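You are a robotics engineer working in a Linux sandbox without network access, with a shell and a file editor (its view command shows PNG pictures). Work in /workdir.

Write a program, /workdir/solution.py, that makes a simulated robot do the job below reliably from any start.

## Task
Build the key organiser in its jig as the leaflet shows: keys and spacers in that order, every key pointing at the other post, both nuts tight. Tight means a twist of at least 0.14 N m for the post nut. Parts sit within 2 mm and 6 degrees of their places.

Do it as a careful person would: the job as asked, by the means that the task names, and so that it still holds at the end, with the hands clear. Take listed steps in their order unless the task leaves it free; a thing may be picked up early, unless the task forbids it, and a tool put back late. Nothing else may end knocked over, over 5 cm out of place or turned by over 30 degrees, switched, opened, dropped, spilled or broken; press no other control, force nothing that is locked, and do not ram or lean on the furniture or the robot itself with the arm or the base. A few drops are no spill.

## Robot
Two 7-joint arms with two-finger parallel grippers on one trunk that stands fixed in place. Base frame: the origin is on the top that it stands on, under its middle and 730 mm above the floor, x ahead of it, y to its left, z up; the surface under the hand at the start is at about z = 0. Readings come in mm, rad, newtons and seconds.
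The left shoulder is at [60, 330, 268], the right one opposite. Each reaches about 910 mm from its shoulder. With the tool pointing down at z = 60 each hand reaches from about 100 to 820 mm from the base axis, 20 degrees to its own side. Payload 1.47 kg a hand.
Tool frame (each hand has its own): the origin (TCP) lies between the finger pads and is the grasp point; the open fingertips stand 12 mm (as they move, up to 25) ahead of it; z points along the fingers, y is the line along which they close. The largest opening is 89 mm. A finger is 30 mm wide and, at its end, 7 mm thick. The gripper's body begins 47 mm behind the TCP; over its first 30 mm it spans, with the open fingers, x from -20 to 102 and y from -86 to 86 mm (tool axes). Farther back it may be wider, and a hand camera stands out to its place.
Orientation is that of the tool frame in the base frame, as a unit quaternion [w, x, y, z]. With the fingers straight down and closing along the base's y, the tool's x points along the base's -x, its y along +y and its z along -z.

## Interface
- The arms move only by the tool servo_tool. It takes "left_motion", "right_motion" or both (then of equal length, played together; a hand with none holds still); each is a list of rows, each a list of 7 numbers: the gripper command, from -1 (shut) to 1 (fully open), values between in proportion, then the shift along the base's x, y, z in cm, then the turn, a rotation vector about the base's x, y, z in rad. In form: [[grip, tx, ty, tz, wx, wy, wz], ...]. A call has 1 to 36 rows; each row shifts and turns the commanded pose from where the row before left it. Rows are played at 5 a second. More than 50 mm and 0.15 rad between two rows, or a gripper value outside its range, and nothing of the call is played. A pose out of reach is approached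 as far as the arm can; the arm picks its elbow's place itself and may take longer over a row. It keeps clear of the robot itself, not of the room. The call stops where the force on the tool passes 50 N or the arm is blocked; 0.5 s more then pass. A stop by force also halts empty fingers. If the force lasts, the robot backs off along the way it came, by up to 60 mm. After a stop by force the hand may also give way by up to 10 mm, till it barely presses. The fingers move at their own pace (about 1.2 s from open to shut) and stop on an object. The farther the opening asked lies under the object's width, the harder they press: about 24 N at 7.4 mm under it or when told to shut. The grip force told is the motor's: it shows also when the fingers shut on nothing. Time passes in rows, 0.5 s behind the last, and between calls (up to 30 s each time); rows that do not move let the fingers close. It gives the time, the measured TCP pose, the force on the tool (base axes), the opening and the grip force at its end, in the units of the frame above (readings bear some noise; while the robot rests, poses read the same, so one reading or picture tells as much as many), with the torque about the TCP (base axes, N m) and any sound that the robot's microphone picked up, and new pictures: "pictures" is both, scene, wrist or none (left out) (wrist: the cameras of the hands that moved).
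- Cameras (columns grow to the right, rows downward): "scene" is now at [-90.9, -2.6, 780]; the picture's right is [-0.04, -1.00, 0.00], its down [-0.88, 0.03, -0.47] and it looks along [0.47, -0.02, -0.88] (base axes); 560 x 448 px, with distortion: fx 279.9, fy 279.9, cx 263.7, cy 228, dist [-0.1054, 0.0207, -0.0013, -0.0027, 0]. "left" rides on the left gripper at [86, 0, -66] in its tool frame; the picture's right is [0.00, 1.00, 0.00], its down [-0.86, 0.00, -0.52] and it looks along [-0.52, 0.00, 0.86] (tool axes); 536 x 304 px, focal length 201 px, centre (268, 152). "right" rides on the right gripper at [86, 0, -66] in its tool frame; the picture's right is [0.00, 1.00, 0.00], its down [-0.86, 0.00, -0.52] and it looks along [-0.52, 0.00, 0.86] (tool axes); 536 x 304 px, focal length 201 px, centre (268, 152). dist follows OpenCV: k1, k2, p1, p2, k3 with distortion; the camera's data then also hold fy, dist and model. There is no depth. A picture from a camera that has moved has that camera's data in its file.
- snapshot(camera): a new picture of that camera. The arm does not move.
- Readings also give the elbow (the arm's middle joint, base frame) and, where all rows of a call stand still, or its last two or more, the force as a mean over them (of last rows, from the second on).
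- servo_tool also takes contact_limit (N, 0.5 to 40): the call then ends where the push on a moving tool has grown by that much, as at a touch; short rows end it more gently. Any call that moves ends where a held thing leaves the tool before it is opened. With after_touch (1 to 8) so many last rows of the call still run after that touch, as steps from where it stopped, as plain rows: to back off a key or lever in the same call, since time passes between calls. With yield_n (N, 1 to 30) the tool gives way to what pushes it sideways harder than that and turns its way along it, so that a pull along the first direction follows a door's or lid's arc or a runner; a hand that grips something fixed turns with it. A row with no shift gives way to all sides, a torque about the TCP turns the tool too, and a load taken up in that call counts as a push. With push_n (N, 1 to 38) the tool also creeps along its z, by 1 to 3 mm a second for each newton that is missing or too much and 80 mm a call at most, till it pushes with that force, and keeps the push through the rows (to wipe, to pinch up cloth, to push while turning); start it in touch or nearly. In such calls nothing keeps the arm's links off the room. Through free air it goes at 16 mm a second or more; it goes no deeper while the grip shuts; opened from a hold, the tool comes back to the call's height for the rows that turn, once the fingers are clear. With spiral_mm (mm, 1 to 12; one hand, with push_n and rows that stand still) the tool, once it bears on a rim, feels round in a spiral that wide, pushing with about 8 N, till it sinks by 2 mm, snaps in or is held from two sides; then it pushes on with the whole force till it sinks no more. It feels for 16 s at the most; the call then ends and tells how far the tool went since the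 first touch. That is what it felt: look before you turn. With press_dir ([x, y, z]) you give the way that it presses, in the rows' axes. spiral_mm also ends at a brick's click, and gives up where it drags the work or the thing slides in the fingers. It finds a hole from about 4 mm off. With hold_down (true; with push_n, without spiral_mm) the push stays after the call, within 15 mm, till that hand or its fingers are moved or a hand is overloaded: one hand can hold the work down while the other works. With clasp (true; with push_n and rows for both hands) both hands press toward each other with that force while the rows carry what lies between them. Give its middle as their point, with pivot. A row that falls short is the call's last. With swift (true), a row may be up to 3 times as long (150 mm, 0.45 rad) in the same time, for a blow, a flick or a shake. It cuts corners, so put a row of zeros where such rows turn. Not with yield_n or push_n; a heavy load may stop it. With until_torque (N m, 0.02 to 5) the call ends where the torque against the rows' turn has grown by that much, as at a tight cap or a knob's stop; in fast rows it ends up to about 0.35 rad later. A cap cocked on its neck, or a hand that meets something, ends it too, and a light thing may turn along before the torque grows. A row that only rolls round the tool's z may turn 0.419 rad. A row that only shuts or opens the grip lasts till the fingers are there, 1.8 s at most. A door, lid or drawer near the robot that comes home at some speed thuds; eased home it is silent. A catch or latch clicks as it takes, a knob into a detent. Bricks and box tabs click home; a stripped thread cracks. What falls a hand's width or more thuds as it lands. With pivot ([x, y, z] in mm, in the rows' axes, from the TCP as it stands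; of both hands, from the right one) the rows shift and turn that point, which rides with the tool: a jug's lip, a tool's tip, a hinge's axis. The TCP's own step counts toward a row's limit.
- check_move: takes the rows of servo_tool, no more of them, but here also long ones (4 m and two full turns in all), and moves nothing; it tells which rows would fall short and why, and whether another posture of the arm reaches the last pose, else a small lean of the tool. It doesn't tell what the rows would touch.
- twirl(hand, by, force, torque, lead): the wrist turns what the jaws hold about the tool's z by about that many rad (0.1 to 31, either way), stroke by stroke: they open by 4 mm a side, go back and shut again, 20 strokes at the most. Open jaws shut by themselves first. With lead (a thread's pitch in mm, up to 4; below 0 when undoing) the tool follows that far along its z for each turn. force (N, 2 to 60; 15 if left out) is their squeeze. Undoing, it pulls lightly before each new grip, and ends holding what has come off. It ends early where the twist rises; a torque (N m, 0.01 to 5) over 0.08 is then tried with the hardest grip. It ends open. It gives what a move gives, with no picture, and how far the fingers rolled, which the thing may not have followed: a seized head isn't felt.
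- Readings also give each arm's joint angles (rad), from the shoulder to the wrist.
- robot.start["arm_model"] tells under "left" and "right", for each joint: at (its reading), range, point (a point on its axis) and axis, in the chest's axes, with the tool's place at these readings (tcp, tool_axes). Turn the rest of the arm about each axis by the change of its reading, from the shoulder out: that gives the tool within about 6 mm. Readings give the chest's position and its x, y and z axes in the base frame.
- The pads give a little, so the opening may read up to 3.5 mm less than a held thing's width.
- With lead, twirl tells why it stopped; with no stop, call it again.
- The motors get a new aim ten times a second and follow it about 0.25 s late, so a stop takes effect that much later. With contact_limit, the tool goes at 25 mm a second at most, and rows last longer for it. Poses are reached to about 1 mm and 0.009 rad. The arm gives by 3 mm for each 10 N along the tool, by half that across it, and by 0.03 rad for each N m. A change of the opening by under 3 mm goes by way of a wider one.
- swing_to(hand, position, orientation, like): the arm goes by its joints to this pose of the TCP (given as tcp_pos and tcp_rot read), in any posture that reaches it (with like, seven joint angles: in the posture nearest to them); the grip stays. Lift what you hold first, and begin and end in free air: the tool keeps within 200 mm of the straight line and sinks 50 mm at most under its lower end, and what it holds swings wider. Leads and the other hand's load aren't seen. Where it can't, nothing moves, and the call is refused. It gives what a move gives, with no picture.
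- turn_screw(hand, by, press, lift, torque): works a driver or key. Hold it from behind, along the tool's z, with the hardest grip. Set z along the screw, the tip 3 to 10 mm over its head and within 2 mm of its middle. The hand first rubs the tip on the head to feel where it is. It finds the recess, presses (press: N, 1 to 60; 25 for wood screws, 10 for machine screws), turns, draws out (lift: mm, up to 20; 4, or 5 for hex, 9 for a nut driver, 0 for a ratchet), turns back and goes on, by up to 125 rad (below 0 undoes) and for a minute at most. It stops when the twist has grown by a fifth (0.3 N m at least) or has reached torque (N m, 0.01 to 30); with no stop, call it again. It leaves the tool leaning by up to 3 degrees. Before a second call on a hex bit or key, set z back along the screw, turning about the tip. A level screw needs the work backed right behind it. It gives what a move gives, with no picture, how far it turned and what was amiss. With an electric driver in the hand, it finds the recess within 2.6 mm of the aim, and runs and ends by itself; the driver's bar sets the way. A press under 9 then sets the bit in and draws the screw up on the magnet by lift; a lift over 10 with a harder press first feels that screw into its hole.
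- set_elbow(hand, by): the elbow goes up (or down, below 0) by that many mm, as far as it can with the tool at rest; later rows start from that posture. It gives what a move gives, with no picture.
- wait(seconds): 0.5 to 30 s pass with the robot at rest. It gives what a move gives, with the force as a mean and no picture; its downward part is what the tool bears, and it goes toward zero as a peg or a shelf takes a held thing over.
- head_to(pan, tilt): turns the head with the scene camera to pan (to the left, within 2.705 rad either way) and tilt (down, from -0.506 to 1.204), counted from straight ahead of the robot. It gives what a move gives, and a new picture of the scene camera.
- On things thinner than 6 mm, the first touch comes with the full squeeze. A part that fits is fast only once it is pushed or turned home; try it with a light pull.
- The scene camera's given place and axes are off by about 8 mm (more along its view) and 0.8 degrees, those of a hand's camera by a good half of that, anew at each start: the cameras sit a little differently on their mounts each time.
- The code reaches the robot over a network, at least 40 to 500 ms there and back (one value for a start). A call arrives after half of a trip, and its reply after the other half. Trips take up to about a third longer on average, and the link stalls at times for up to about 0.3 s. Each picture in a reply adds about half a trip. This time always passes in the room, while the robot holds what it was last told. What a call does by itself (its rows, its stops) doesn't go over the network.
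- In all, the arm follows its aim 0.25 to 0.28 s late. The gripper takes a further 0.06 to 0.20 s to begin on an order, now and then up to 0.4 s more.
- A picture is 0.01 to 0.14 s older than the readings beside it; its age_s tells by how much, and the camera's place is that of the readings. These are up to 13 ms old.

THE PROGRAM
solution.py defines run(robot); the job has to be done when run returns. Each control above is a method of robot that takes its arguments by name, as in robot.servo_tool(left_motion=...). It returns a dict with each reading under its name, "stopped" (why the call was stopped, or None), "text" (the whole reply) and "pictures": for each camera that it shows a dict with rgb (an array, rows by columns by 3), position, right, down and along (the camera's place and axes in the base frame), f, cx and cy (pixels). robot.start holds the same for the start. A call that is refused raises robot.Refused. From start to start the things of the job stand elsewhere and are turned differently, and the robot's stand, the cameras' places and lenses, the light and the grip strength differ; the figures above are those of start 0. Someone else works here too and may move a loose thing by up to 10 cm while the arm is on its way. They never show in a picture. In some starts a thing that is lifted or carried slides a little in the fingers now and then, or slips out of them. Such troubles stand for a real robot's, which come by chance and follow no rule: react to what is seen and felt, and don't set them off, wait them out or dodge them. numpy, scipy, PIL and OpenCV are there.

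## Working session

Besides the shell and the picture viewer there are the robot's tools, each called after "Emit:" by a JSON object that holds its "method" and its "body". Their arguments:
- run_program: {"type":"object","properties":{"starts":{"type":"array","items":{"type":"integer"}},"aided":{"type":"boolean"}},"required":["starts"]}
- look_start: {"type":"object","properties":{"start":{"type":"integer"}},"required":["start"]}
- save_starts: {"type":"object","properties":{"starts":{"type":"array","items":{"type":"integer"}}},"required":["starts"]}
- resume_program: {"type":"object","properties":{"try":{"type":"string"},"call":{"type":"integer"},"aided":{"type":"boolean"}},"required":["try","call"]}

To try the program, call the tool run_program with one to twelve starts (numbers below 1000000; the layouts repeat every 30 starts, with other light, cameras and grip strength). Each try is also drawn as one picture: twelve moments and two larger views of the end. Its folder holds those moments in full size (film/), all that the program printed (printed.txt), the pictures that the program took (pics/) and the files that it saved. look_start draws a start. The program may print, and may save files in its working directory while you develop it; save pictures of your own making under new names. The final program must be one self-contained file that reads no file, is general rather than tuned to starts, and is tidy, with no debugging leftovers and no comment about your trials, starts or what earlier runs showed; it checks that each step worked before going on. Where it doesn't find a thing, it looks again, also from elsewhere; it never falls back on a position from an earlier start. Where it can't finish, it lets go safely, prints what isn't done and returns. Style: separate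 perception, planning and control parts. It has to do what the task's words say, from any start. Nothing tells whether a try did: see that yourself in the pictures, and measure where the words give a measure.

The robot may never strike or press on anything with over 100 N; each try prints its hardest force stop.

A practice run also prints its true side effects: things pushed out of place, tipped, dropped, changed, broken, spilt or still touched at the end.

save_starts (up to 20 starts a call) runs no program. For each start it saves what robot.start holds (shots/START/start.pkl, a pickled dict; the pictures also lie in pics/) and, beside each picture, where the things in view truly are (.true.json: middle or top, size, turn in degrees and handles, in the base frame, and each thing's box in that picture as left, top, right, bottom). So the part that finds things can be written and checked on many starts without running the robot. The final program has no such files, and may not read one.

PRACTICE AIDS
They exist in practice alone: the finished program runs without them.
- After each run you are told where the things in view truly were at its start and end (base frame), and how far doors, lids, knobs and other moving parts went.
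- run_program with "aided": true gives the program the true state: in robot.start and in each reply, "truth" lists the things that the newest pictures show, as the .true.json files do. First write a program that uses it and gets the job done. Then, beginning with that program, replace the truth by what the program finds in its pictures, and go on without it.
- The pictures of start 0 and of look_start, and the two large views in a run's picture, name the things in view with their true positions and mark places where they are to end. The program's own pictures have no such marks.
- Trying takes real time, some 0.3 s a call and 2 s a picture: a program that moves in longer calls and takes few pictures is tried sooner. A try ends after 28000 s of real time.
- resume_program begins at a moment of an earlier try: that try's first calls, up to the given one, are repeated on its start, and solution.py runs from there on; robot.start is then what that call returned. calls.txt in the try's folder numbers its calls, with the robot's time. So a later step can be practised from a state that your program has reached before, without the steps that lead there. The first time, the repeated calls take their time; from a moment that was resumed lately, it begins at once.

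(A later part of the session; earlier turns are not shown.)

```bash
cd /workdir && cat dev/build.sh && wc -l src/*.py && cat src/g_job.py
```

```text
#!/bin/bash
# build.sh [final | extra.py]
cd /workdir
if [ "$1" = final ]; then cat src/[a-g]_*.py > solution.py; else cat src/[a-g]_*.py src/z_debug.py $1 > solution.py; fi
python -m py_compile solution.py && wc -l solution.py
  230 src/a_geometry.py
  240 src/b_views.py
  101 src/c_outlines.py
  238 src/d_parts.py
  355 src/e_planning.py
  261 src/f_control.py
  505 src/g_job.py
   69 src/z_debug.py
 1999 total


# ======================================================================================
# The job
# ======================================================================================

# Where to hold a camera when looking for parts, in the mat's frame.
LOOKOUTS = [(-20, 210), (-20, -210), (-130, -190), (50, 240), (50, -260), (-110, 0), (-130, 200), (60, 0),
            (-120, -300), (-190, -80), (0, -400), (0, 400), (-190, 80), (-40, -100), (-40, 100)]
LOOKOUT_HEIGHT = 235.0
KIT = ((KEY, 5), (SPACER, 5), (COVER, 1), (NUT, 2))

# Torques in N m. A nut is tight from 0.14 on; a weak grip may slip before the higher ones.
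RUN_DOWN_TORQUES = (0.19, 0.19, 0.17, 0.15)
FIRM_TORQUE = 0.25
PROOF_TORQUE = 0.15


@dataclass
class Step:
    """One part of the leaflet: what it is, which post it goes on, and over how many others."""
    kind: Kind
    colour: str
    by_ring: bool
    layer: int

    def __str__(self):
        name = f"{self.colour} key" if self.kind is KEY else self.kind.name
        post = "both posts" if self.kind is COVER else "the post by the ring" if self.by_ring else "the far post"
        return f"{name} on {post} (layer {self.layer + 1})"

    @property
    def sides(self):
        return ("left", "right") if self.kind in (KEY, COVER) else ("right", "left")

    def takes(self, part):
        return part.kind is self.kind and part.colour == self.colour


def leaflet_steps():
    steps = []
    for layer, (colour, by_ring) in enumerate(LEAFLET):
        steps += [Step(KEY, colour, by_ring, layer), Step(SPACER, "black", not by_ring, layer)]
    steps.append(Step(COVER, "leather", False, len(LEAFLET)))
    return steps + [Step(NUT, "steel", by_ring, len(LEAFLET) + 1) for by_ring in (True, False)]


class Job:
    def __init__(self, robot):
        self.robot = robot
        self.arms = {side: Arm(robot, side) for side in BASES}
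        self.room = None
        self.failed_places, self.failed_aims, self.overviews = [], [], []
        steps = leaflet_steps()
        putting = [(f"put the {step}", partial(self.do, step)) for step in steps]
        self.to_do = [("find the work", self.get_ready), *putting[:-3],
                      ("line up the keys", lambda: self.line_up_keys(self.use("left"))), *putting[-3:],
                      *((f"tighten the {step}", partial(self.firm_up, step)) for step in steps[-2:])]

    def run(self):
        failures = 0
        while self.to_do:
            name, action = self.to_do[0]
            try:
                action()
            except Failure as failure:
                failures += 1
                if failures == 5:
                    raise
                print(f"{name}: {failure}")
                self.clear_hands()
            else:
                print("done:", self.to_do.pop(0)[0])

    def clear_hands(self):
        for arm in self.arms.values():
            self.let_go(arm)
            arm.park()

    def use(self, side):
        """Makes way for one arm, and sees the room as its camera does."""
        for other in self.arms.values():
            if other.side != side:
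                other.park()
        arm = self.arms[side]
        self.room.mat, self.room.jig = arm.mat or self.room.mat, arm.jig or self.room.jig
        return arm

    # ---- getting to know the table

    def get_ready(self):
        mat = find_mat([View(self.robot.start["pictures"]["scene"])], range(-24, 25, 3))
        for arm in self.arms.values():
            arm.park()
        for pan in (0.0, -0.5, 0.5):
            if mat is None:
                mat = find_mat([View(self.robot.head_to(pan=pan, tilt=1.05)["pictures"]["scene"])], range(-90, 90, 3))
        if mat is None:
            raise Failure("the mat was not found")
        self.room = Room(mat)
        for side in self.arms:
            self.calibrate(self.use(side))
        for lookout in LOOKOUTS[:6]:
            self.survey(lookout)
            if all(sum(part.kind is kind for part in self.room.parts) >= count for kind, count in KIT):
                break
        self.room.rests = [part for part in self.room.parts if part.kind is not NUT]

    def measure_mat(self, arm):
        """Views the mat with the hand turned in many ways, and yields its pose with the views; anew when asked."""
        side, sign, guess = arm.side, WINDING[arm.side], self.room.mat
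        arm.ask_opening(FULLY_OPEN)
        for extra in (0, 12, 25):
            eye = guess.place((0, 180 * sign, LOOKOUT_HEIGHT + extra))
            views = [arm.view_from(holding(side, CAMERA_IN_TOOL, eye, outward(side, eye) + 35 * sign, CAMERA_DOWN))]
            mat = views[0] and find_mat(views, guess.yaw + np.arange(-8, 9))
            if mat is None:
                continue
            for yaw, pitch in ((0, 0), (45, 31), (90, 0), (135, -12), (180, 0), (225, 28), (270, 0)):
                aim = wound(side, mat.place((0, 0, 85 + extra + abs(pitch) / 2)), mat.yaw + sign * yaw, pitch)
                if aim and arm.can_reach(aim):
                    views.append(arm.move(aim, look=True))
            mat = calibrate_views(views, mat)
            if mat:
                yield mat, views

    def calibrate(self, arm):
        """Finds the camera's mount, and the places of the mat and the jig as this arm has them."""
        for mat, views in self.measure_mat(arm):
            jig = find_jig(views[1:], mat)
            if jig:
                arm.mount, arm.mat, arm.jig = views[0].mount, mat, jig
                return
        raise Failure(f"the {arm.side} camera did not find the mat's grid and the jig")

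    def follow_board(self, arm):
        """The board that bears the mat and the jig lies loose, so it is measured again after a mishap."""
        mat, _ = next(self.measure_mat(arm), (arm.mat, None))
        motion = mat @ arm.mat.inverse()
        if length(motion.place(self.room.post(False)) - self.room.post(False)) > 1 or abs(motion.yaw) > 0.5:
            print("the board has moved")
            self.room.move_along(motion)
            for other in self.arms.values():
                other.mat, other.jig = motion @ other.mat, motion @ other.jig
            self.use(arm.side)

    def survey(self, lookout):
        side = "left" if lookout[1] > 0 else "right"
        arm = self.use(side)
        eye = self.room.mat.place((*lookout, LOOKOUT_HEIGHT))
        self.look_down(arm, eye, usual_yaws(side, eye))

    def look_down(self, arm, eye, yaws):
        """Looks straight down from a place with the first yaw in reach, and notes the parts there."""
        arm.ask_opening(FULLY_OPEN)
        for yaw in yaws:
            view = arm.view_from(viewpoint(arm.side, self.room, eye, yaw))
            if view:
                self.room.update(view, find_parts(view, self.room))
                self.overviews.append(view)
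                return view
        return None

    def doubts(self, part):
        """How often this step has failed at the part's place."""
        return sum(part.distance(place) < 15 for place in self.failed_places)

    def promise(self, part):
        """How good a choice a part is. One that has fallen on the jig is in the way, so it comes first."""
        return (part.score + self.room.on_jig(part.pose.origin, 15)) * 0.75 ** self.doubts(part)

    def locate(self, step, side):
        """Finds a part for the step and measures it closely. Where none is sure, it looks all over the table."""
        lookouts = sorted(LOOKOUTS, key=lambda lookout: length(
            (self.room.mat.place((*lookout, 0)) - self.arms[side].pose.origin)[:2]))
        self.overviews = []
        for _ in range(6):
            while lookouts and not any(self.promise(part) > 0.35 for part in filter(step.takes, self.room.parts)):
                self.survey(lookouts.pop(0))
            guesses = list(filter(step.takes, self.room.parts)) or [
                stray for view in self.overviews for stray in find_strays(view, self.room, step.kind, step.colour)]
            if not guesses:
                break
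            guess = max(guesses, key=self.promise)
            arm = self.use(side)
            if self.doubts(guess) >= 2 and (step.kind is not NUT or self.room.on_jig(guess.pose.origin, 15)):
                self.budge(arm, guess, by_top=False)
            part = self.inspect(arm, step, guess)
            if part:
                return part
            self.failed_places.append(guess.pose.origin)
        raise Failure("no such part was found")

    def inspect(self, arm, step, guess):
        """Looks at a part from close by and from more than one side; after a failure, from other places."""
        doubts = self.doubts(guess)
        eye = guess.pose.origin + 150 * UP + min(doubts, 1) * 40 * toward(137.5 * doubts)
        yaws = usual_yaws(arm.side, eye)
        above = self.look_down(arm, eye, yaws if step.kind is NUT else flat_yaws(arm.side, guess)[doubts % 2:] + yaws)
        near = [part for part in self.room.parts if step.takes(part) and part.distance(guess.pose.origin) < 25]
        if above is None or not near:
            return None
        rough, yaw = max(near, key=lambda part: part.score), arm.aim.yaw
        if step.kind is NUT:
            aside = [arm.view_from(viewpoint(arm.side, self.room, eye + turn("z", yaw) @ shift, yaw))
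                     for shift in ((0, 105, 0), (80, 0, 0), (0, -105, 0))]
            part = measure_nut([above, *filter(None, aside)], rough, self.room)
        else:
            over = at_height(rough.pose.origin, max(rough.pose.origin[2] + 72, 98))
            close = arm.view_from(wound(arm.side, over, yaw))
            part = close and measure_flat([above, close], rough)
        return part if part and part.score > 0.18 else None

    # ---- handling parts

    def do(self, step):
        """Tries a step till it has worked. A try that only readies the part doesn't count as a failure."""
        self.failed_places, self.failed_aims = [], []
        failures, mishap = 0, False
        for _ in range(30):
            side = step.sides[failures % 3 == 2]
            try:
                if mishap and self.recover(step, side):
                    return
                mishap = False
                if self.attempt(step, side):
                    return
            except Failure as failure:
                print(f"{step}: {failure}")
                self.let_go(self.arms[side])
                failures, mishap = failures + (not isinstance(failure, Lost)), True
                if failures == 10:
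                    break
        raise DeadEnd("it did not work in several tries")

    def recover(self, step, side):
        """Looks how things stand after a mishap. If the part is on its post, the step goes on from there."""
        arm = self.use(side)
        self.look_down(arm, at_height(arm.pose.origin, 215), usual_yaws(side, arm.pose.origin))
        self.follow_board(arm)
        seat = seat_of(self.room, step.kind, step.by_ring, step.layer)
        post = at_height(self.room.post(step.by_ring), seat.origin[2])
        view = self.look_down(arm, post + 150 * UP, usual_yaws(side, post))
        colour = view and colour_name(view, Pose(post))
        if colour not in (("black", "white") if step.kind is NUT else (step.colour,)):
            return False
        arm.travel(jig_aim(side, self.room, seat.origin, FULLY_OPEN).lifted())
        try:
            height = self.height_on_post(arm, step.kind, seat)
        except Lost:
            return False
        self.room.stack_height = LAYER * step.layer + step.kind.height
        if step.kind is NUT:
            self.reach_for_nut(arm, seat, height)
            self.screw_down(arm, seat)
        else:
            self.check_seat(arm, step.kind, seat)
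        return True

    def attempt(self, step, side):
        part = self.locate(step, side)
        arm = self.use(side)
        self.failed_places.append(part.pose.origin)
        if step.kind is not NUT and not any(grasps(side, self.room, part)) and self.budge(arm, part, by_top=True):
            return False
        grasp = self.choose_grasp(arm, part)
        self.failed_aims.append(grasp.aim)
        held = self.pick(arm, part, grasp)
        del self.failed_places[-1], self.failed_aims[-1]
        if grasp.release_pitch is not None:
            self.set_down(arm, part, held, grasp.release_pitch)
            return False
        return self.mount(arm, step, part, held)

    def choose_grasp(self, arm, part):
        """The best grip in reach; one that has failed before comes last."""
        best = next(grasps(arm.side, self.room, part), None)
        if best and part.distance(BASES[arm.side]) < NEAR_BASE and not arm.can_reach(best.aim.raised(-3)):
            arm.turn_elbow_out(part.pose.origin)
        out_of_reach = []
        for avoided in (self.failed_aims, []):
            for grasp in grasps(arm.side, self.room, part):
                if not any(map(grasp.aim.is_like, avoided + out_of_reach)):
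                    if arm.can_reach(grasp.aim.raised(-3)):
                        return grasp
                    out_of_reach.append(grasp.aim)
        raise Failure(f"the {arm.side} hand can't get at it")

    def budge(self, arm, part, by_top):
        """Drags or pushes a part that lies hemmed in or leans toward open ground, each time with another stroke."""
        strokes = (drags if by_top else shoves)(arm.side, self.room, part)
        for _, start, end in sorted(strokes, key=lambda stroke: stroke[0]):
            shift = end.position - start.position
            under_way = replace(start, position=start.position + 20 * unit(shift))
            if not any(map(under_way.is_like, self.failed_aims)) and arm.can_reach(start, end):
                self.failed_aims.append(under_way)
                self.descend(arm, start.raised(3 * by_top), 0)
                jammed = arm.drag(shift) if by_top else arm.feel(shift, 5)
                arm.nudge(3 * (UP - unit(shift)))
                arm.rise()
                if jammed:
                    self.follow_board(arm)
                return True
        return False

    def pick(self, arm, part, grasp):
        """Grips a part and lifts it; returns its pose in the tool's frame."""
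        self.descend(arm, grasp.aim, grasp.width + grasp.spare)
        if not arm.shut_on(grasp.width):
            arm.open(grasp.width + grasp.spare)
            raise Failure("the fingers did not get it")
        held = arm.pose.inverse() @ part.pose
        self.room.forget(part)
        arm.nudge(3 * UP)
        arm.move(grasp.aim.lifted())
        square = POINTING_DOWN if part.kind is COVER else held.axes
        return Pose(held.origin * (1, 0, 1), square)

    @staticmethod
    def descend(arm, aim, opening, depth=16):
        """Brings the open fingers down around something, feeling for what may be in their way."""
        arm.ask_opening(opening)
        above = aim.raised(depth)
        if length((arm.pose.origin - above.position)[:2]) < 8 and abs(arm.aim.yaw - above.yaw) < 20:
            arm.move(above.raised(max(arm.pose.origin[2] - above.position[2], 0)), above)
        else:
            arm.travel(above)
        arm.settle(above, 1.0)
        touched = arm.lower(arm.pose.origin[2] - aim.position[2] - 2, 5)
        if touched and arm.pose.origin[2] > aim.position[2] + 4.5:
            raise Failure("the fingers met something on their way down")
        arm.settle(aim)

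    def set_down(self, arm, part, held, pitch=0.0):
        """Lays the held part on a free place of the mat."""
        for aim in release_aims(arm.side, self.room, held, part.kind, pitch):
            if arm.can_reach(aim.raised(1), replace(aim, pitch=-15).raised(12)):
                arm.travel(aim.raised(14))
                arm.lower(16, 3)
                pose = arm.pose @ held
                arm.open(arm.opening + 14)
                arm.rise()
                self.room.parts.append(replace(part, pose=pose, score=2.0))
                return
        raise Failure("there is no place to set it down")

    def let_go(self, arm):
        """Leaves the hand empty and clear of the work, whatever has gone wrong."""
        try:
            arm.rise()
            if arm.held_width:
                self.set_down(arm, Part(SPACER, "", Pose()), Pose((0, 0, 22), POINTING_DOWN))
                self.room.parts.pop()
        except Failure as failure:
            print(failure)

    # ---- work at the jig

    def mount(self, arm, step, part, held):
        """Puts the held part on its post, and tells whether it did; a part that is badly held is set down."""
        kind, seat = step.kind, seat_of(self.room, step.kind, step.by_ring, step.layer)
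        aim, _ = threading_aim(arm.side, self.room, kind, held, seat)
        held_now = aim and self.check_grip(arm, kind, held, aim)
        if not held_now:
            self.set_down(arm, part, held)
            return False
        if not self.thread(arm, kind, held_now, seat):
            arm.rise()
            self.set_down(arm, part, held)
            raise Failure("its hole did not go over the post")
        self.room.stack_height = LAYER * step.layer + kind.height
        if kind is NUT:
            self.screw_down(arm, seat)
            return True
        arm.slide_down(seat.origin[2] + held.origin[2])
        arm.open(kind.width + 7)
        self.check_seat(arm, kind, seat, upside_down=held.axes[2, 2] > 0)
        return True

    @staticmethod
    def check_grip(arm, kind, held, aim):
        """Carries the part over its post and sees how it lies in the fingers; None if it has slid there."""
        seen, score = measure_held(arm.travel(aim.raised(16), look=True), kind, held)
        if abs(seen.origin[0] - held.origin[0]) > 2.6 or score < 0.1:
            print(f"the {kind.name} has slid in the fingers")
            return None
        return Pose((0.7 * held.origin + 0.3 * seen.origin) * (1, 0, 1), seen.axes if kind is KEY else held.axes)

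    def thread(self, arm, kind, held, seat):
        """Gets the held part's hole over the post. A nut sinks so little that the post's top is felt for first."""
        aim, mouth = threading_aim(arm.side, self.room, kind, held, seat)
        if kind is NUT:
            beside = replace(aim, position=aim.position + 5.5 * aim.pose.axes[:, 1])
            arm.move(beside.raised(6))
            height = arm.touch_down(beside, 4.0)
            if height is None:
                return False
            aim = aim.raised(height)
            arm.nudge(3 * UP)
        arm.move(aim.raised(5))
        arm.settle(aim.raised(3.5), 0.8)
        return arm.find_post(aim, mouth, 1.2 if kind is NUT else 2.0)

    def check_seat(self, arm, kind, seat, upside_down=False):
        """Sees that a flat part is all the way down and turned the right way, and mends what isn't."""
        if self.height_on_post(arm, kind, seat) > 2.6:
            self.press_home(arm, kind, seat)
        if kind is KEY:
            self.check_key(arm, seat @ Pose(axes=turn("x", 180 * upside_down)))

    def height_on_post(self, arm, kind, seat):
        """Lifts the hand off a part, and sees how high that sits over its seat."""
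        height, score = measure_on_post(arm.rise(look=True), kind, seat)
        for yaw in usual_yaws(arm.side, seat.origin)[:3]:
            if score > 0.18:
                break
            view = arm.view_from(wound(arm.side, at_height(seat.origin, TRAVEL_HEIGHT + 10), yaw))
            height, score = measure_on_post(view, kind, seat) if view else (height, score)
        if score <= 0.18:
            raise Lost("it is not on its post")
        return height

    def press_home(self, arm, kind, seat):
        """Pushes down a part that sticks, with a fingertip on each side of its post."""
        aim = jig_aim(arm.side, self.room, seat.place((kind.hole, 0, kind.height / 2)), 12)
        arm.ask_opening(12)
        arm.travel(aim.lifted())
        arm.settle(aim.lifted(), 1.0)
        home = arm.slide_down(aim.position[2] - 1)
        arm.rise()
        if not home:
            raise DeadEnd(f"the {kind.name} sticks on its post")

    def check_key(self, arm, seat):
        """Sees that the topmost key points at the other post, and turns it there if it doesn't."""
        for _ in range(3):
            yaw = arm.aim.yaw
            aim = holding(arm.side, CAMERA_IN_TOOL, seat.place((25, -75, 0)) + 125 * UP - 30 * toward(yaw), yaw)
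            view = arm.view_from(aim and aim.lifted())
            turned = abs(measure_key_turn(view, seat)[0]) if view else 10
            if turned < 4:
                return
            self.line_up_keys(arm, turned)

    def line_up_keys(self, arm, turned=5.0):
        """Pinches the blades lightly between the posts, which turns them all into line."""
        opening = BLADE_WIDTH + 8 + 90 * np.sin(np.radians(turned))
        aim = jig_aim(arm.side, self.room, self.room.jig.origin - (POST_LENGTH - 1) * UP, BLADE_WIDTH)
        for wider in (0, 15, 30):
            with suppress(Failure):
                self.descend(arm, aim, opening + wider, depth=34)
                arm.open(BLADE_WIDTH - 1)
                in_line = arm.opening < BLADE_WIDTH + 2.5
                arm.open(BLADE_WIDTH + 10)
                if in_line:
                    arm.rise()
                    return
            arm.rise()
        print("the keys could not be pinched into line")

    def screw_down(self, arm, seat):
        """Turns the nut between the fingers till it is tight, and sees that it has then come down on the cover."""
        down = False
        for torque in RUN_DOWN_TORQUES:
            tight = arm.screw(10 if down else 46, torque)
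            arm.open(NUT.width + 12)
            height = self.height_on_post(arm, NUT, seat)
            down = height < 2.6
            if tight and down:
                return
            self.reach_for_nut(arm, seat, height)
            if tight:
                arm.unscrew(3)
        raise DeadEnd("the nut does not come tight")

    def reach_for_nut(self, arm, seat, height=0.0):
        fingertips = seat.origin + (max(height, 0) - NUT_GRIP_DEPTH + 0.6) * UP
        for spare in (12, 20, 30):
            with suppress(Failure):
                return self.descend(arm, jig_aim(arm.side, self.room, fingertips, NUT.width), NUT.width + spare)
            arm.rise()
        raise DeadEnd("the fingers don't get around the nut on the post")

    def firm_up(self, step):
        """Gives a nut its last turn once both are on, since one may slacken the other."""
        arm = self.use(step.sides[0])
        seat = seat_of(self.room, NUT, step.by_ring, step.layer)
        for _ in range(3):
            self.reach_for_nut(arm, seat)
            tight = arm.screw(3, FIRM_TORQUE, HARDEST_GRIP) or arm.screw(3, PROOF_TORQUE, HARDEST_GRIP)
            arm.open(NUT.width + 12)
            arm.rise()
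            if tight:
                return
        raise DeadEnd("the nut does not take the torque")


def run(robot):
    job = Job(robot)
    try:
        job.run()
    except (Failure, DeadEnd, robot.Refused) as failure:
        print("stopped:", failure)
        print("not done:", "; ".join(name for name, _ in job.to_do))
    job.clear_hands()
```

```bash
cd /workdir && cat src/e_planning.py && cat dev/x_trouble.py
```

```text
# ======================================================================================
# Planning
# ======================================================================================

BASES = {"left": vec(60, 330, 0), "right": vec(60, -330, 0)}
WINDING = {"left": 1, "right": -1}
BASE_RADIUS = 68.0
NEAR_BASE = 240.0
TRAVEL_HEIGHT = 114.0
CAMERA_DOWN = 31.0
FULLY_OPEN = 89.0
NUT_GRIP_DEPTH = 3.1
STROKE_LENGTHS = (40.0, 80.0)

# A finger's thickness at distances behind its tip.
FINGER_PROFILE = ((0, 7), (7.8, 14), (16, 14), (25, 16), (35, 20), (45, 24))


@dataclass
class Aim:
    """A pose of the tool. Its yaw is not wrapped, so it also tells how the wrist is wound."""
    position: np.ndarray
    yaw: float
    pitch: float = 0.0

    @property
    def pose(self):
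        return Pose(self.position, tool_axes(self.yaw, self.pitch))

    def raised(self, by):
        return replace(self, position=self.position + by * UP)

    def lifted(self):
        return self.raised(max(TRAVEL_HEIGHT - self.position[2], 0))

    def is_like(self, other):
        return (length(self.position - other.position) < 8 and abs(self.yaw - other.yaw) < 10
                and abs(self.pitch - other.pitch) < 5)


@dataclass
class Grasp:
    """Where to grip a part, how wide it is there, and how much wider to open for it.

    A grip that is not fit for the post comes with the pitch to set the part down with.
    """
    aim: Aim
    width: float
    spare: float
    release_pitch: float = None


class Room:
    """What is known of the table: the mat, the jig, the loose parts and the rests that they lay on."""

    def __init__(self, mat):
        self.mat, self.jig = mat, None
        self.parts, self.rests = [], []
        self.stack_height = 0.0

    def post(self, by_ring):
        return self.jig.place((POST_GAP * (0.5 - by_ring), 0, 0))

    def on_mat(self, points, margin=0.0):
        return np.all(np.abs(self.mat.local(points)[..., :2]) < MAT_HALF + margin, axis=-1)

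    def on_jig(self, points, margin=0.0):
        x, y, _ = np.moveaxis(self.jig.local(points), -1, 0)
        (x0, x1), (y0, y1) = JIG_EXTENT
        return (x > x0 - margin) & (x < x1 + margin) & (y > y0 - margin) & (y < y1 + margin)

    def on_strap(self, points, margin=0.0):
        x, y, _ = np.abs(np.moveaxis(self.jig.local(points), -1, 0))
        return np.hypot(np.maximum(x - 34, 0), y) < COVER.width / 2 + margin

    def floor(self, points, margin=0.0):
        """The height of what a part would lie on."""
        back, closed = MAT_HEIGHT + BACK_HEIGHT, LAYER * len(LEAFLET) + COVER.height
        on_cover = self.on_strap(points, margin) & (self.stack_height >= closed)
        return np.select([on_cover, self.on_jig(points, margin), self.on_mat(points, margin)],
                         [back + closed, back, MAT_HEIGHT], 0.0)

    def top(self, points, without=None, margin=1.2):
        """The height of all that stands on the table. The leaflet leans back from behind the mat."""
        def near(spots, radius):
            return np.any(length(points[..., None, :2] - np.array(spots)[:, :2]) < radius + margin, axis=-1)

        def on_rest(part):
            return np.all(np.abs(part.pose.local(points)[..., :2]) < vec(part.kind.rest, 7) + margin, axis=-1)

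        flat_stack = min(self.stack_height, LAYER * len(LEAFLET) + COVER.height)
        posts = [self.post(False), self.post(True)]
        things = [(self.on_strap(points, margin), MAT_HEIGHT + BACK_HEIGHT + flat_stack),
                  (near(posts, NUT.width / 2), MAT_HEIGHT + BACK_HEIGHT + self.stack_height),
                  (near(posts, 4), self.jig.origin[2])]
        things += [(on_rest(part), MAT_HEIGHT + REST_HEIGHT) for part in self.rests]
        for part in self.parts:
            if without is None or part.distance(without.pose.origin) > 12:
                tallest = NUT.width if part.kind is NUT else REST_HEIGHT + LAYER - 1
                things.append((near(part.spine, part.radii + 1), self.floor(part.pose.origin) + tallest))
        leaflet = 1.5 * (self.mat.local(points)[..., 0] - MAT_HALF[0] - 15)
        return np.max([self.floor(points, margin), leaflet, *(there * height for there, height in things)], axis=0)

    def clearance(self, aim, opening, without=None):
        points = aim.pose.place(hand_points(opening))
        return float((points[:, 2] - self.top(points, without)).min())

    def in_sight(self, points, eye):
        """Whether the points lie on the working part of the table, and neither arm's column hides them."""
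        x = self.mat.local(points)[..., 0]
        seen = (x < MAT_HALF[0] + 18) & (points[..., 0] > 80)
        ray = (eye - points)[..., :2]
        for base in BASES.values():
            offset = (base - points)[..., :2]
            share = np.clip(np.sum(offset * ray, axis=-1) / np.maximum(np.sum(ray * ray, axis=-1), 1e-6), 0, 1)
            seen &= length(offset - share[..., None] * ray) > BASE_RADIUS + 8
        return seen

    def is_fixture(self, point, eye):
        """Whether what an eye sees toward this point is the stack on a post, or the ring."""
        heights = np.arange(0, self.stack_height + 4, 2) - POST_LENGTH
        spots = self.jig.place([(RING_PLACE, 0, -POST_LENGTH), *product((-POST_GAP / 2, POST_GAP / 2), [0], heights)])
        return length(np.cross(spots - eye, unit(point - eye))).min() < 11

    def behind_stack(self, points, eye):
        """Whether an eye's line toward each point meets the back or what is built on it."""
        rays = (points - eye) / (points - eye)[..., 2:]
        heights = self.jig.origin[2] - np.linspace(-5, POST_LENGTH, 5)
        return np.any([self.on_strap(eye + (z - eye[2]) * rays, 3) for z in heights], axis=0)

    def move_along(self, motion):
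        """Takes the rests, and the parts on the mat, along with a motion of the board."""
        self.rests = [replace(rest, pose=motion @ rest.pose) for rest in self.rests]
        self.parts = [replace(part, pose=motion @ part.pose) if self.on_mat(part.pose.origin) else part
                      for part in self.parts]

    def update(self, view, found):
        """Takes over what a view from above shows, and keeps what it could not show."""
        eye = view.pose.origin

        def replaced(part):
            shown = (view.sees(view.project(part.pose.origin + 24 * RING)).all()
                     and part.distance(eye) < eye[2] - MAT_HEIGHT - 20
                     and self.in_sight(part.pose.origin, eye))
            return shown or any(other.distance(part.pose.origin) < 15 for other in found)

        self.parts = [part for part in self.parts if not replaced(part)] + found

    def forget(self, part):
        self.parts = [other for other in self.parts if other.distance(part.pose.origin) > 12]

    def free_spots(self, side):
        """Places on the mat with room all round, the handiest first."""
        spots = self.mat.place(plane_points(np.arange(-110, 91, 20.0), np.arange(-300, 301, 20.0)).reshape(-1, 3))
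        around = spots[:, None] + np.concatenate([radius * RING for radius in (0, 12, 24, 35, 46, 55)])
        spots = spots[np.all(self.top(around) < MAT_HEIGHT + 1, axis=1)]
        cost = np.abs(length(spots - BASES[side]) - 340) + 0.8 * self.mat.local(spots)[:, 0]
        return spots[np.argsort(cost)]


def hand_points(opening):
    """Points on the fingers, the gripper's body and the wrist, in the tool's frame."""
    tip = finger_reach(opening)
    fingers = [(x, side * (opening / 2 + share * thickness), tip - back) for x, side, share, (back, thickness)
               in product(np.linspace(-15, 15, 7), (-1, 1), (0, 0.5, 1), FINGER_PROFILE)]
    body = list(product(np.linspace(-20, 102, 7), np.linspace(-86, 86, 9), (-47, -77)))
    wrist = [46 * spoke - back * UP for spoke, back in product(RING[::2], (77, 110, 150, 200, 250))]
    return np.array(fingers + body + wrist)


def outward(side, position):
    return heading(position - BASES[side])


def wound(side, position, yaw, pitch=0.0):
    """The aim with this yaw within the wrist's range, which ends where the camera faces the arm's own base."""
    winding = (WINDING[side] * (yaw - outward(side, position))) % 360
    leans_on_table = pitch > 40 and 115 < winding < 245
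    if 14 < winding < 346 and not leans_on_table:
        return Aim(np.array(position, float), outward(side, position) + WINDING[side] * winding, pitch)
    return None


def holding(side, point_in_tool, target, yaw, pitch=0.0):
    """The aim that brings a point of the tool to a target."""
    return wound(side, target - tool_axes(yaw, pitch) @ point_in_tool, yaw, pitch)


def viewpoint(side, room, eye, yaw):
    """The aim that has the camera look straight down from this place, or from as much higher as keeps it clear."""
    aim = holding(side, CAMERA_IN_TOOL, eye, yaw, CAMERA_DOWN)
    return aim and aim.raised(max(0.0, 16 - room.clearance(aim, FULLY_OPEN)))


def usual_yaws(side, position):
    return [outward(side, position) + WINDING[side] * winding for winding in (90, 50, 30, 130, 180, 270, 320)]


def either_way(side, yaw):
    """A yaw and its opposite, the handier one first."""
    return sorted((yaw, yaw + 180), key=lambda yaw: abs(wrap(yaw - 90 * WINDING[side])))


def flat_yaws(side, part):
    """The yaws to grip a flat part with; a key's blade is best turned toward the camera."""
    if part.kind is KEY:
        return [part.pose.yaw + 180, part.pose.yaw]
    if part.kind is COVER:
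        return either_way(side, part.pose.yaw)
    return [WINDING[side] * yaw for yaw in (90, 60, 120, 30, 150, 0, 180, 210, 240, 270)]


def grasps(side, room, part):
    return (nut_grasps if part.kind is NUT else flat_grasps)(side, room, part)


def flat_grasps(side, room, part):
    """Grips on a flat part's rim, with the fingertips just under it. Those off its middle serve to move it."""
    kind, middle = part.kind, part.pose.origin
    for (offset, width), spare, yaw in product(kind.grips, (12, 6), flat_yaws(side, part)):
        place = middle + offset * toward(part.pose.yaw if kind.period else yaw)
        tips = max(middle[2] - kind.height / 2 - (0.9 if width == kind.width else 6), room.floor(middle) + 0.4)
        aim = wound(side, at_height(place, tips + finger_reach(width)), yaw)
        if aim and room.clearance(aim, width + spare, part) > 0:
            yield Grasp(aim, width, spare, 0.0 if offset else None)


def ways_out(room, part):
    """Straight ways for a part along the mat: the heading and length of each, and how crowded it and its end are."""
    for angle, far in product(part.pose.yaw + np.arange(0, 360, 22.5), STROKE_LENGTHS):
        ahead = part.rim(-1) + np.outer(np.arange(10, far + 11, 10), toward(angle))[:, None]
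        around = part.rim(18) + far * toward(angle)
        if room.on_mat(ahead).all():
            yield angle, far, *(room.top(points, part, margin=0).mean() - MAT_HEIGHT for points in (ahead, around))


def drags(side, room, part):
    """Strokes of the shut fingers on a flat part's top that draw it out of a tight place, each with its cost."""
    top = part.pose.origin + (part.kind.height / 2 + finger_reach(0)) * UP
    for angle, far, on_the_way, at_the_end in ways_out(room, part):
        stroke = top + np.outer(np.arange(0, far + 1, 8), toward(angle))
        for aside, yaw in product((0, -6, 6), flat_yaws(side, part)):
            aims = [wound(side, place + aside * toward(yaw + 90), yaw) for place in stroke]
            if all(aim and room.clearance(aim, 0, part) > 0 for aim in aims):
                yield 10 * on_the_way + at_the_end + far / 100, aims[0], aims[-1]
                break


def shoves(side, room, part):
    """Strokes of the shut fingers, as low as there is room for, that push a part from behind, each with its cost."""
    middle = at_height(part.pose.origin, MAT_HEIGHT + finger_reach(0))
    for (angle, far, on_the_way, at_the_end), aside in product(ways_out(room, part), (0, -9, 9, -15, 15)):
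        way = toward(angle)
        stroke = middle + np.outer(np.arange(-13, far, 6) - part.reach(-way), way) + aside * toward(angle + 90)
        for yaw in either_way(side, angle + 90):
            aims = [wound(side, place, yaw) for place in stroke]
            if all(aims):
                lift = 0.8 - min(room.clearance(aim, 0, part) for aim in aims)
                cost = lift + on_the_way + at_the_end + abs(aside) / 10 + far / 100
                yield cost, aims[0].raised(lift), aims[-1].raised(lift)
                break


def nut_grasps(side, room, nut):
    """Grips on a nut, the best first: one fit for the post, else those that leave it nearest to upright."""
    middle, cap = nut.pose.origin, nut.pose.axes[:, 2]
    yaws = [WINDING[side] * yaw for yaw in (90, 60, 120, 30, 150, 0, 180, 210, 240, 270, -30, -60)]
    if cap[2] > 0.7:
        for spare, yaw in product((12, 6), yaws):
            aim = holding(side, vec(0, 0, finger_reach(NUT.width) - NUT_GRIP_DEPTH), middle, yaw)
            if aim and room.clearance(aim, NUT.width + spare, nut) > 1:
                yield Grasp(aim, NUT.width, spare)
    lying = abs(cap[2]) < 0.7
    options = []
    for aim in deepest_aims(side, room, nut, (heading(cap), heading(cap) + 180) if lying else yaws, NUT.width + 9):
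        held = aim.pose.inverse() @ nut.pose
        if grip_length(held) >= 4:
            cost, release = best_release(held, aim.pitch, nut.doubtful)
            options.append((cost + abs(aim.pitch) / 40 + abs(held.origin[0]) / 8 - grip_length(held) / 4,
                            Grasp(aim, NUT.width, 9, release)))
    yield from (grasp for cost, grasp in sorted(options, key=lambda option: option[0]) if np.isfinite(cost))
    if lying:
        for aim in deepest_aims(side, room, nut, (heading(cap) + 90, heading(cap) - 90), NUT.height + 9):
            yield Grasp(aim, NUT.height, 9, aim.pitch)


def deepest_aims(side, room, nut, yaws, opening):
    """For each lean of the hand and each place along the fingers' width: the deepest grip that has room."""
    for pitch, offset, yaw in product((0, -12, 15, -20, -28, 30, 45, 60), (0, -5, 5, -9, 9, -12, 12, -14, 14), yaws):
        aims = (holding(side, vec(offset, 0, finger_reach(opening) - depth), nut.pose.origin, yaw, pitch)
                for depth in range(5, -2, -1))
        yield from islice((aim for aim in aims if aim and room.clearance(aim, opening, nut) > 0.5), 1)


def grip_length(held):
    """How much of a held nut's height lies between the pads."""
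    line = held.place(np.outer(np.linspace(-4.5, 4.5, 19), UP))
    edge = finger_reach(NUT.width) - 2.3 * abs(held.axes[0, 2])
    return 9 * np.mean((np.abs(line[:, 0]) < 14) & (line[:, 2] < edge))


def lowest_points(held, kind, pitch):
    """The heights of a held part's and of the hand's lowest points, against the TCP's."""
    axes = tool_axes(0, pitch)
    rims = np.concatenate([kind.width / 2 * RING + z * UP for z in (-kind.height / 2, kind.height / 2)])
    return (held.place(rims) @ axes[2]).min(), (hand_points(kind.width) @ axes[2]).min()


def best_release(held, grip_pitch, keep_attitude):
    """The pitch that sets a held nut down nearest to upright and where it will stay, with a cost."""
    options = [(np.inf, None)]
    for pitch in [grip_pitch] if keep_attitude else [grip_pitch, *range(-20, 69, 4)]:
        tilt = angle_between(tool_axes(0, pitch) @ held.axes[:, 2], UP)
        part_low, hand_low = lowest_points(held, NUT, pitch)
        fall = max(part_low - hand_low, 0)
        for rank, (rest, allowed, most_fall) in enumerate(((0, 28, 8), (90, 11, 3.5), (180, 15, 8))):
            if abs(tilt - rest) <= allowed and fall <= most_fall:
                options.append((20 * rank + abs(tilt - rest) / 10 + fall / 2 + max(pitch - 50, 0) / 15, pitch))
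    return min(options, key=lambda option: option[0])


def release_aims(side, room, held, kind, pitch):
    """Aims that set a held part down on a free place of the mat."""
    low = min(lowest_points(held, kind, pitch))
    for spot, winding in product(room.free_spots(side)[:24:3], (80, 50, 110, 280)):
        aim = holding(side, held.origin, spot, outward(side, spot) + WINDING[side] * winding, pitch)
        if aim:
            aim = replace(aim, position=at_height(aim.position, spot[2] - low))
            if room.clearance(aim.raised(1), kind.width + 14) > 0:
                yield aim


def seat_of(room, kind, by_ring, layer):
    """The pose that a part is to end in. A key points at the other post."""
    z = room.jig.origin[2] - POST_LENGTH + LAYER * layer + kind.height / 2
    yaw = room.jig.yaw + (0 if by_ring else 180)
    place = room.jig.origin if kind is COVER else room.post(by_ring)
    return Pose.level(at_height(place - kind.hole * toward(yaw), z), yaw)


def threading_aim(side, room, kind, held, seat):
    """The aim that has a held part's hole at the top of its post, and that hole's mouth in the tool's frame."""
    mouth = held.place((kind.hole, 0, 0)) + kind.height / 2 * UP
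    target = at_height(seat.place((kind.hole, 0, 0)), room.jig.origin[2])
    yaw = seat.yaw - heading(tool_axes(0, 0) @ held.axes[:, 0]) if kind.period else room.jig.yaw
    yaws = [yaw] if kind is KEY else either_way(side, yaw)
    return next(filter(None, (holding(side, mouth, target, yaw) for yaw in yaws)), None), mouth


def jig_aim(side, room, fingertips, opening):
    """The aim that has the fingertips at this place, closing across the line of the posts."""
    place = fingertips + finger_reach(opening) * UP
    return next(filter(None, (wound(side, place, yaw) for yaw in either_way(side, room.jig.yaw))))

import random
_RNG = random.Random()
_PLAN = {}
_check0 = Job.check_grip
_COUNT = {}
def _check(arm, kind, held, aim):
    if not _PLAN:
        _RNG.seed(int(1000 * sum(arm.robot.start['left_tcp_pos']) + 77 * arm.mount.pose.origin[0] * 1000))
        _PLAN.update({('key', _RNG.randrange(5)): 1, ('spacer', _RNG.randrange(5)): 1, _RNG.choice([('cover', 0), ('nut', 0), ('nut', 1)]): 1})
        dbg('PLAN', _PLAN)
    n = _COUNT[kind.name] = _COUNT.get(kind.name, -1) + 1
    if (kind.name, n) in _PLAN:
        f = _RNG.uniform(0.1, 0.8); a, b = arm.aim, aim.lifted()
        arm.move(Aim(a.position + f * (b.position - a.position), a.yaw + f * (b.yaw - a.yaw), 0))
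        r = arm.robot.servo_tool(**{arm.side + '_motion': [[2 * (kind.width + 6) / 89 - 1, 0, 0, 0, 0, 0, 0]]})
        dbg('INJECT drop', kind.name, f, arm.pose.origin)
    return _check0(arm, kind, held, aim)
Job.check_grip = staticmethod(_check)

_do0 = Job.do
_N = [0]
def _do(self, step):
    _do0(self, step); _N[0] += 1
    if _N[0] == 1: _N.append(_RNG.choice([2, 5, 8, 9, 11, 99, 99, 99, 99, 99]))
    if _N[0] == _N[1]:
        arm = self.use('right'); d = _RNG.uniform(4, 22)
        p = self.room.jig.place((-50, -42, 0)); way = self.room.jig.axes[:, 1]
        aim = wound('right', at_height(p, 45), self.room.jig.yaw - 180)
        self.descend(arm, aim, 0); arm.feel(way * 14, 3); arm.feel(way * d, 20); dbg('INJECT push', d, arm.force); arm.nudge(-5 * way); arm.rise()
Job.do = _do
```

```bash
cd /workdir && cat src/f_control.py
```

```text
# ======================================================================================
# Control
# ======================================================================================

PARKED = {side: Aim(vec(270, 450 * sign, 250), 90.0 * sign) for side, sign in WINDING.items()}
PARKED_JOINTS = [-0.5, -0.6, 0.0, 2.6, 0.0, 1.1, -2.1]
ELBOW_OUT_JOINTS = [0.8, -1.3, -0.9, 3.0, -0.9, 1.4, -0.8]
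MOST_ROWS = 36
HARDEST_GRIP = 60


class Arm:
    """One arm with its gripper and its camera. Every move starts from the pose that was last measured."""

    def __init__(self, robot, side):
        self.robot, self.side = robot, side
        self.mount = Mount()
        self.mat = self.jig = None
        self.grip, self.held_width = 1.0, None
        self._read(robot.start)

    def _read(self, reply):
        def reading(name):
            return np.array(reply[f"{self.side}_{name}"], float)

        self.reply = reply
        self.pose = Pose(reading("tcp_pos"), Rotation.from_quat(np.roll(reading("tcp_rot"), -1)).as_matrix())
        self.opening, self.force, self.joints = float(reading("grip_width")), reading("force"), reading("joint angles")

    def _call(self, control, **arguments):
        """Runs a control and takes its readings. One that is broken off may have moved the arm all the same."""
        try:
            self._read(control(**arguments))
        except self.robot.Refused as refusal:
            self._read(self.robot.wait(seconds=0.5))
            raise Failure(f"the {self.side} arm refused a move ({refusal})") from None

    @property
    def aim(self):
        """The measured pose; the last joint tells how the wrist is wound."""
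        about = outward(self.side, self.pose.origin) + WINDING[self.side] * (np.degrees(self.joints[6]) + 180)
        yaw = about + wrap(heading(self.pose.axes[:, 1]) - 90 - about)
        back = -self.pose.axes[:, 2]
        return Aim(self.pose.origin, yaw, float(np.degrees(np.arctan2(back @ toward(yaw), back[2]))))

    def _way_to(self, aim):
        """The shift and the rotation vector from the measured pose to an aim."""
        return aim.position - self.pose.origin, Rotation.from_matrix(aim.pose.axes @ self.pose.axes.T).as_rotvec()

    def _is_near(self, aim):
        shift, rotation = self._way_to(aim)
        return length(shift) < 7 and length(rotation) < 0.08

    def _row(self, shift=(0, 0, 0), rotation=(0, 0, 0)):
        return [self.grip, *(float(mm) / 10 for mm in shift), *map(float, rotation)]

    def _rows(self, aims, stretch=1.0):
        """Rows that lead through the aims, each within the limits of a row times the stretch."""
        step, turn_step = 45.0 * stretch, 7.6 * stretch
        rows, start, pose = [], self.aim, self.pose
        for goal in aims:
            distance = length(goal.position - start.position)
            swing = np.hypot(goal.yaw - start.yaw, goal.pitch - start.pitch)
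            askew = np.degrees(Rotation.from_matrix(pose.axes @ start.pose.axes.T).magnitude())
            swing += askew * max(swing / turn_step, 1)
            if distance < 0.05 and swing < 0.05:
                continue
            count = int(max(distance / step, swing / turn_step)) + 1
            for share in np.arange(1, count + 1) / count:
                following = Aim(*(a + share * (b - a) for a, b in zip(astuple(start), astuple(goal)))).pose
                rows.append(self._row(following.origin - pose.origin,
                                      Rotation.from_matrix(following.axes @ pose.axes.T).as_rotvec()))
                pose = following
            start = goal
        return rows or [self._row()]

    def _play(self, rows, pictures=None, **options):
        """Plays rows, and tells whether a touch or anything else stopped them."""
        for first in range(0, len(rows), MOST_ROWS):
            options[f"{self.side}_motion"] = rows[first:first + MOST_ROWS]
            if pictures and first + MOST_ROWS >= len(rows):
                options["pictures"] = pictures
            self._call(self.robot.servo_tool, **options)
            if self.held_width and self.opening < self.held_width - 5:
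                self.held_width = None
                raise Lost(f"it slipped out of the {self.side} hand")
            if self.reply["stopped"]:
                return True
        return False

    def _route(self, aim):
        """Up, across and down."""
        here, height = self.aim, max(aim.position[2], TRAVEL_HEIGHT)
        route = [here.lifted()] if here.position[2] < TRAVEL_HEIGHT - 8 else []
        return route + [replace(aim, position=at_height(aim.position, height))] + [aim] * int(height > aim.position[2])

    def can_reach(self, *aims):
        """Whether the arm can travel to the first aim and go straight on through the others."""
        route = self._route(aims[0]) + list(aims[1:])
        for stretch in (1, 1.5, 2.2, 3.3):
            rows = self._rows(route, stretch)
            if len(rows) <= MOST_ROWS:
                break
        try:
            return "fall short" not in self.robot.check_move(**{f"{self.side}_motion": rows})["text"]
        except self.robot.Refused:
            return False

    def move(self, *aims, look=False):
        """Goes through the aims in free air; with look, returns the camera's view at the end."""
        pause = [self._row()] * 2
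        for rows in (self._rows(aims) + pause * look, pause):
            if self._play(rows, "wrist" if look else None):
                break
            if self._is_near(aims[-1]):
                return self._view() if look else None
        raise Failure(f"the {self.side} hand did not arrive ({self.reply['stopped'] or 'out of reach'})")

    def travel(self, aim, look=False):
        return self.move(*self._route(aim), look=look)

    def view_from(self, aim):
        """The camera's view from an aim, or None where the arm doesn't get there."""
        try:
            return self.travel(aim, look=True) if aim and self.can_reach(aim) else None
        except Lost:
            raise
        except Failure:
            return None

    def _view(self):
        return View(self.reply["pictures"][self.side], self.mount, self.pose, self.opening)

    def nudge(self, shift, rotation=(0, 0, 0)):
        self._play([self._row(shift, rotation)])

    def settle(self, aim, tolerance=0.5):
        """Creeps up on an aim, since the joints don't follow the last millimetre of a move."""
        for _ in range(8):
            shift, rotation = self._way_to(aim)
            if self.force[2] > 3:
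                shift[2] = max(shift[2], 0.7)
            if length(shift[:2]) < tolerance and abs(shift[2]) < tolerance + 0.1 and length(rotation) < 0.008:
                return
            self.nudge(0.6 * shift, 0.6 * rotation)
        if length(self._way_to(aim)[0]) > 3:
            raise Failure(f"the {self.side} hand fell short of its aim")

    def feel(self, shift, limit, step=2.0):
        """Goes straight on, slowly, and tells whether it met so much force."""
        count = int(length(shift) / step) + 1
        return self._play([self._row(shift / count)] * count, contact_limit=limit)

    def lower(self, depth, limit, step=2.0):
        return self.feel(-depth * UP, limit, step)

    def drag(self, shift):
        """Presses lightly on what is under the fingers and draws it along; tells whether something held it back."""
        self.lower(7, 2, step=1.0)
        legs = int(length(shift) / 16) + 1
        rows = [self._row()] * 2 + [self._row(shift / legs / 6)] * 6
        return any(self._play(rows, push_n=3) or length(self.force[:2]) > 5 for _ in range(legs))

    def rise(self, look=False):
        return self.move(self.aim.lifted(), look=look)

    def ask_opening(self, opening):
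        """Sets the opening that the fingers take during the next move."""
        self.grip = float(np.clip(2 * opening / FULLY_OPEN - 1, -1, 1))

    def open(self, opening):
        self.held_width = None
        self.ask_opening(opening)
        self._play([self._row()])

    def shut_on(self, width):
        """Shuts the fingers and tells whether they hold something of this width."""
        self.open(0)
        self.held_width = width if -2.0 < self.opening - width < 1.5 else None
        return self.held_width is not None

    def park(self):
        """Takes the hand out of the other's way, and its elbow back into the usual posture."""
        parked = PARKED[self.side]
        if length(self.pose.origin - parked.position) > 20 or abs(self.aim.yaw - parked.yaw) > 10:
            self.ask_opening(FULLY_OPEN)
            with suppress(Failure):
                self.travel(parked)
        if max(abs(self.joints[2]), abs(self.joints[4])) > 0.7 or length(self.pose.origin - parked.position) > 60:
            with suppress(Failure):
                self.move(self.aim.raised(max(200 - self.pose.origin[2], 0)))
                self._swing(parked, PARKED_JOINTS)

    def turn_elbow_out(self, place):
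        """Takes, over a place near the arm's own base, the posture that keeps the wrist clear of that base."""
        sign, way = WINDING[self.side], outward(self.side, place)
        aim = Aim(BASES[self.side] + 190 * toward(way) + 180 * UP, way + 90 * sign)
        with suppress(Failure):
            self.travel(aim)
            self._swing(aim, [ELBOW_OUT_JOINTS[0] - sign * np.radians(way), *ELBOW_OUT_JOINTS[1:]])

    def _swing(self, aim, joints):
        self._call(self.robot.swing_to, hand=self.side, position=aim.position.tolist(), like=list(map(float, joints)),
                   orientation=np.roll(Rotation.from_matrix(aim.pose.axes).as_quat(), 1).tolist())

    def touch_down(self, aim, reach):
        """Goes down till it touches, and tells how far over an aim that was; None where that is not within reach."""
        self.settle(aim.raised(reach), 1.0)
        touched = self.lower(2 * reach, 3, step=0.8) or self.force[2] > 2.5
        height = self.pose.origin[2] - aim.position[2]
        return height if touched and height < reach else None

    def find_post(self, aim, mouth, depth):
        """Feels the held part's hole onto the post, whose top it meets at this aim, and sinks it by the depth."""
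        target = aim.pose.place(mouth)
        touches = 0
        for _ in range(70):
            hole = self.pose.place(mouth)
            gap = hole[2] - target[2]
            if gap < -depth:
                return True
            sweep = max(touches - 3, 0)
            miss = (target + 0.45 * np.sqrt(sweep) * toward(137.5 * sweep) - hole)[:2]
            if self.force[2] > 2.5:
                touches += 1
                self.nudge((*0.7 * miss, 0.4 if self.force[2] > 6 else 0))
            elif length(miss) > 0.6 and gap > -0.8:
                self.nudge((*0.6 * miss, -0.15))
            else:
                self.nudge((*0.3 * miss, -0.7))
        return False

    def slide_down(self, z):
        """Lowers a part along its post till it or the fingertips bear, and tells whether the TCP got near to z."""
        for _ in range(5):
            self.lower(self.pose.origin[2] - z + 0.5, 6)
            if self.pose.origin[2] - z < 3.2:
                return True
            self.nudge((*np.clip(0.15 * self.force[:2], -1, 1), 0.5))
        return False

    def _twirl(self, by, torque, force):
        self.held_width = None
        self.ask_opening(NUT.width + 12)
        lead = float(np.copysign(THREAD_LEAD, by))
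        self._call(self.robot.twirl, hand=self.side, by=by, lead=lead, torque=torque, force=force)

    def screw(self, most, torque, force=15):
        """Turns the nut between the fingers by so many rad at most, and tells whether it took the torque."""
        with suppress(Failure):
            while most > 1:
                self._twirl(min(most, 31), torque, force)
                if self.reply["stopped"]:
                    return "torque asked" in self.reply["stopped"]
                most -= max(abs(self.reply["fingers rolled"]), 1)
        return False

    def unscrew(self, by):
        self._twirl(-by, 0.3, HARDEST_GRIP)
```

```bash
cd /workdir && python dev/lint.py; dev/build.sh dev/x_trouble.py
```

```text
long lines []
2030 solution.py
```

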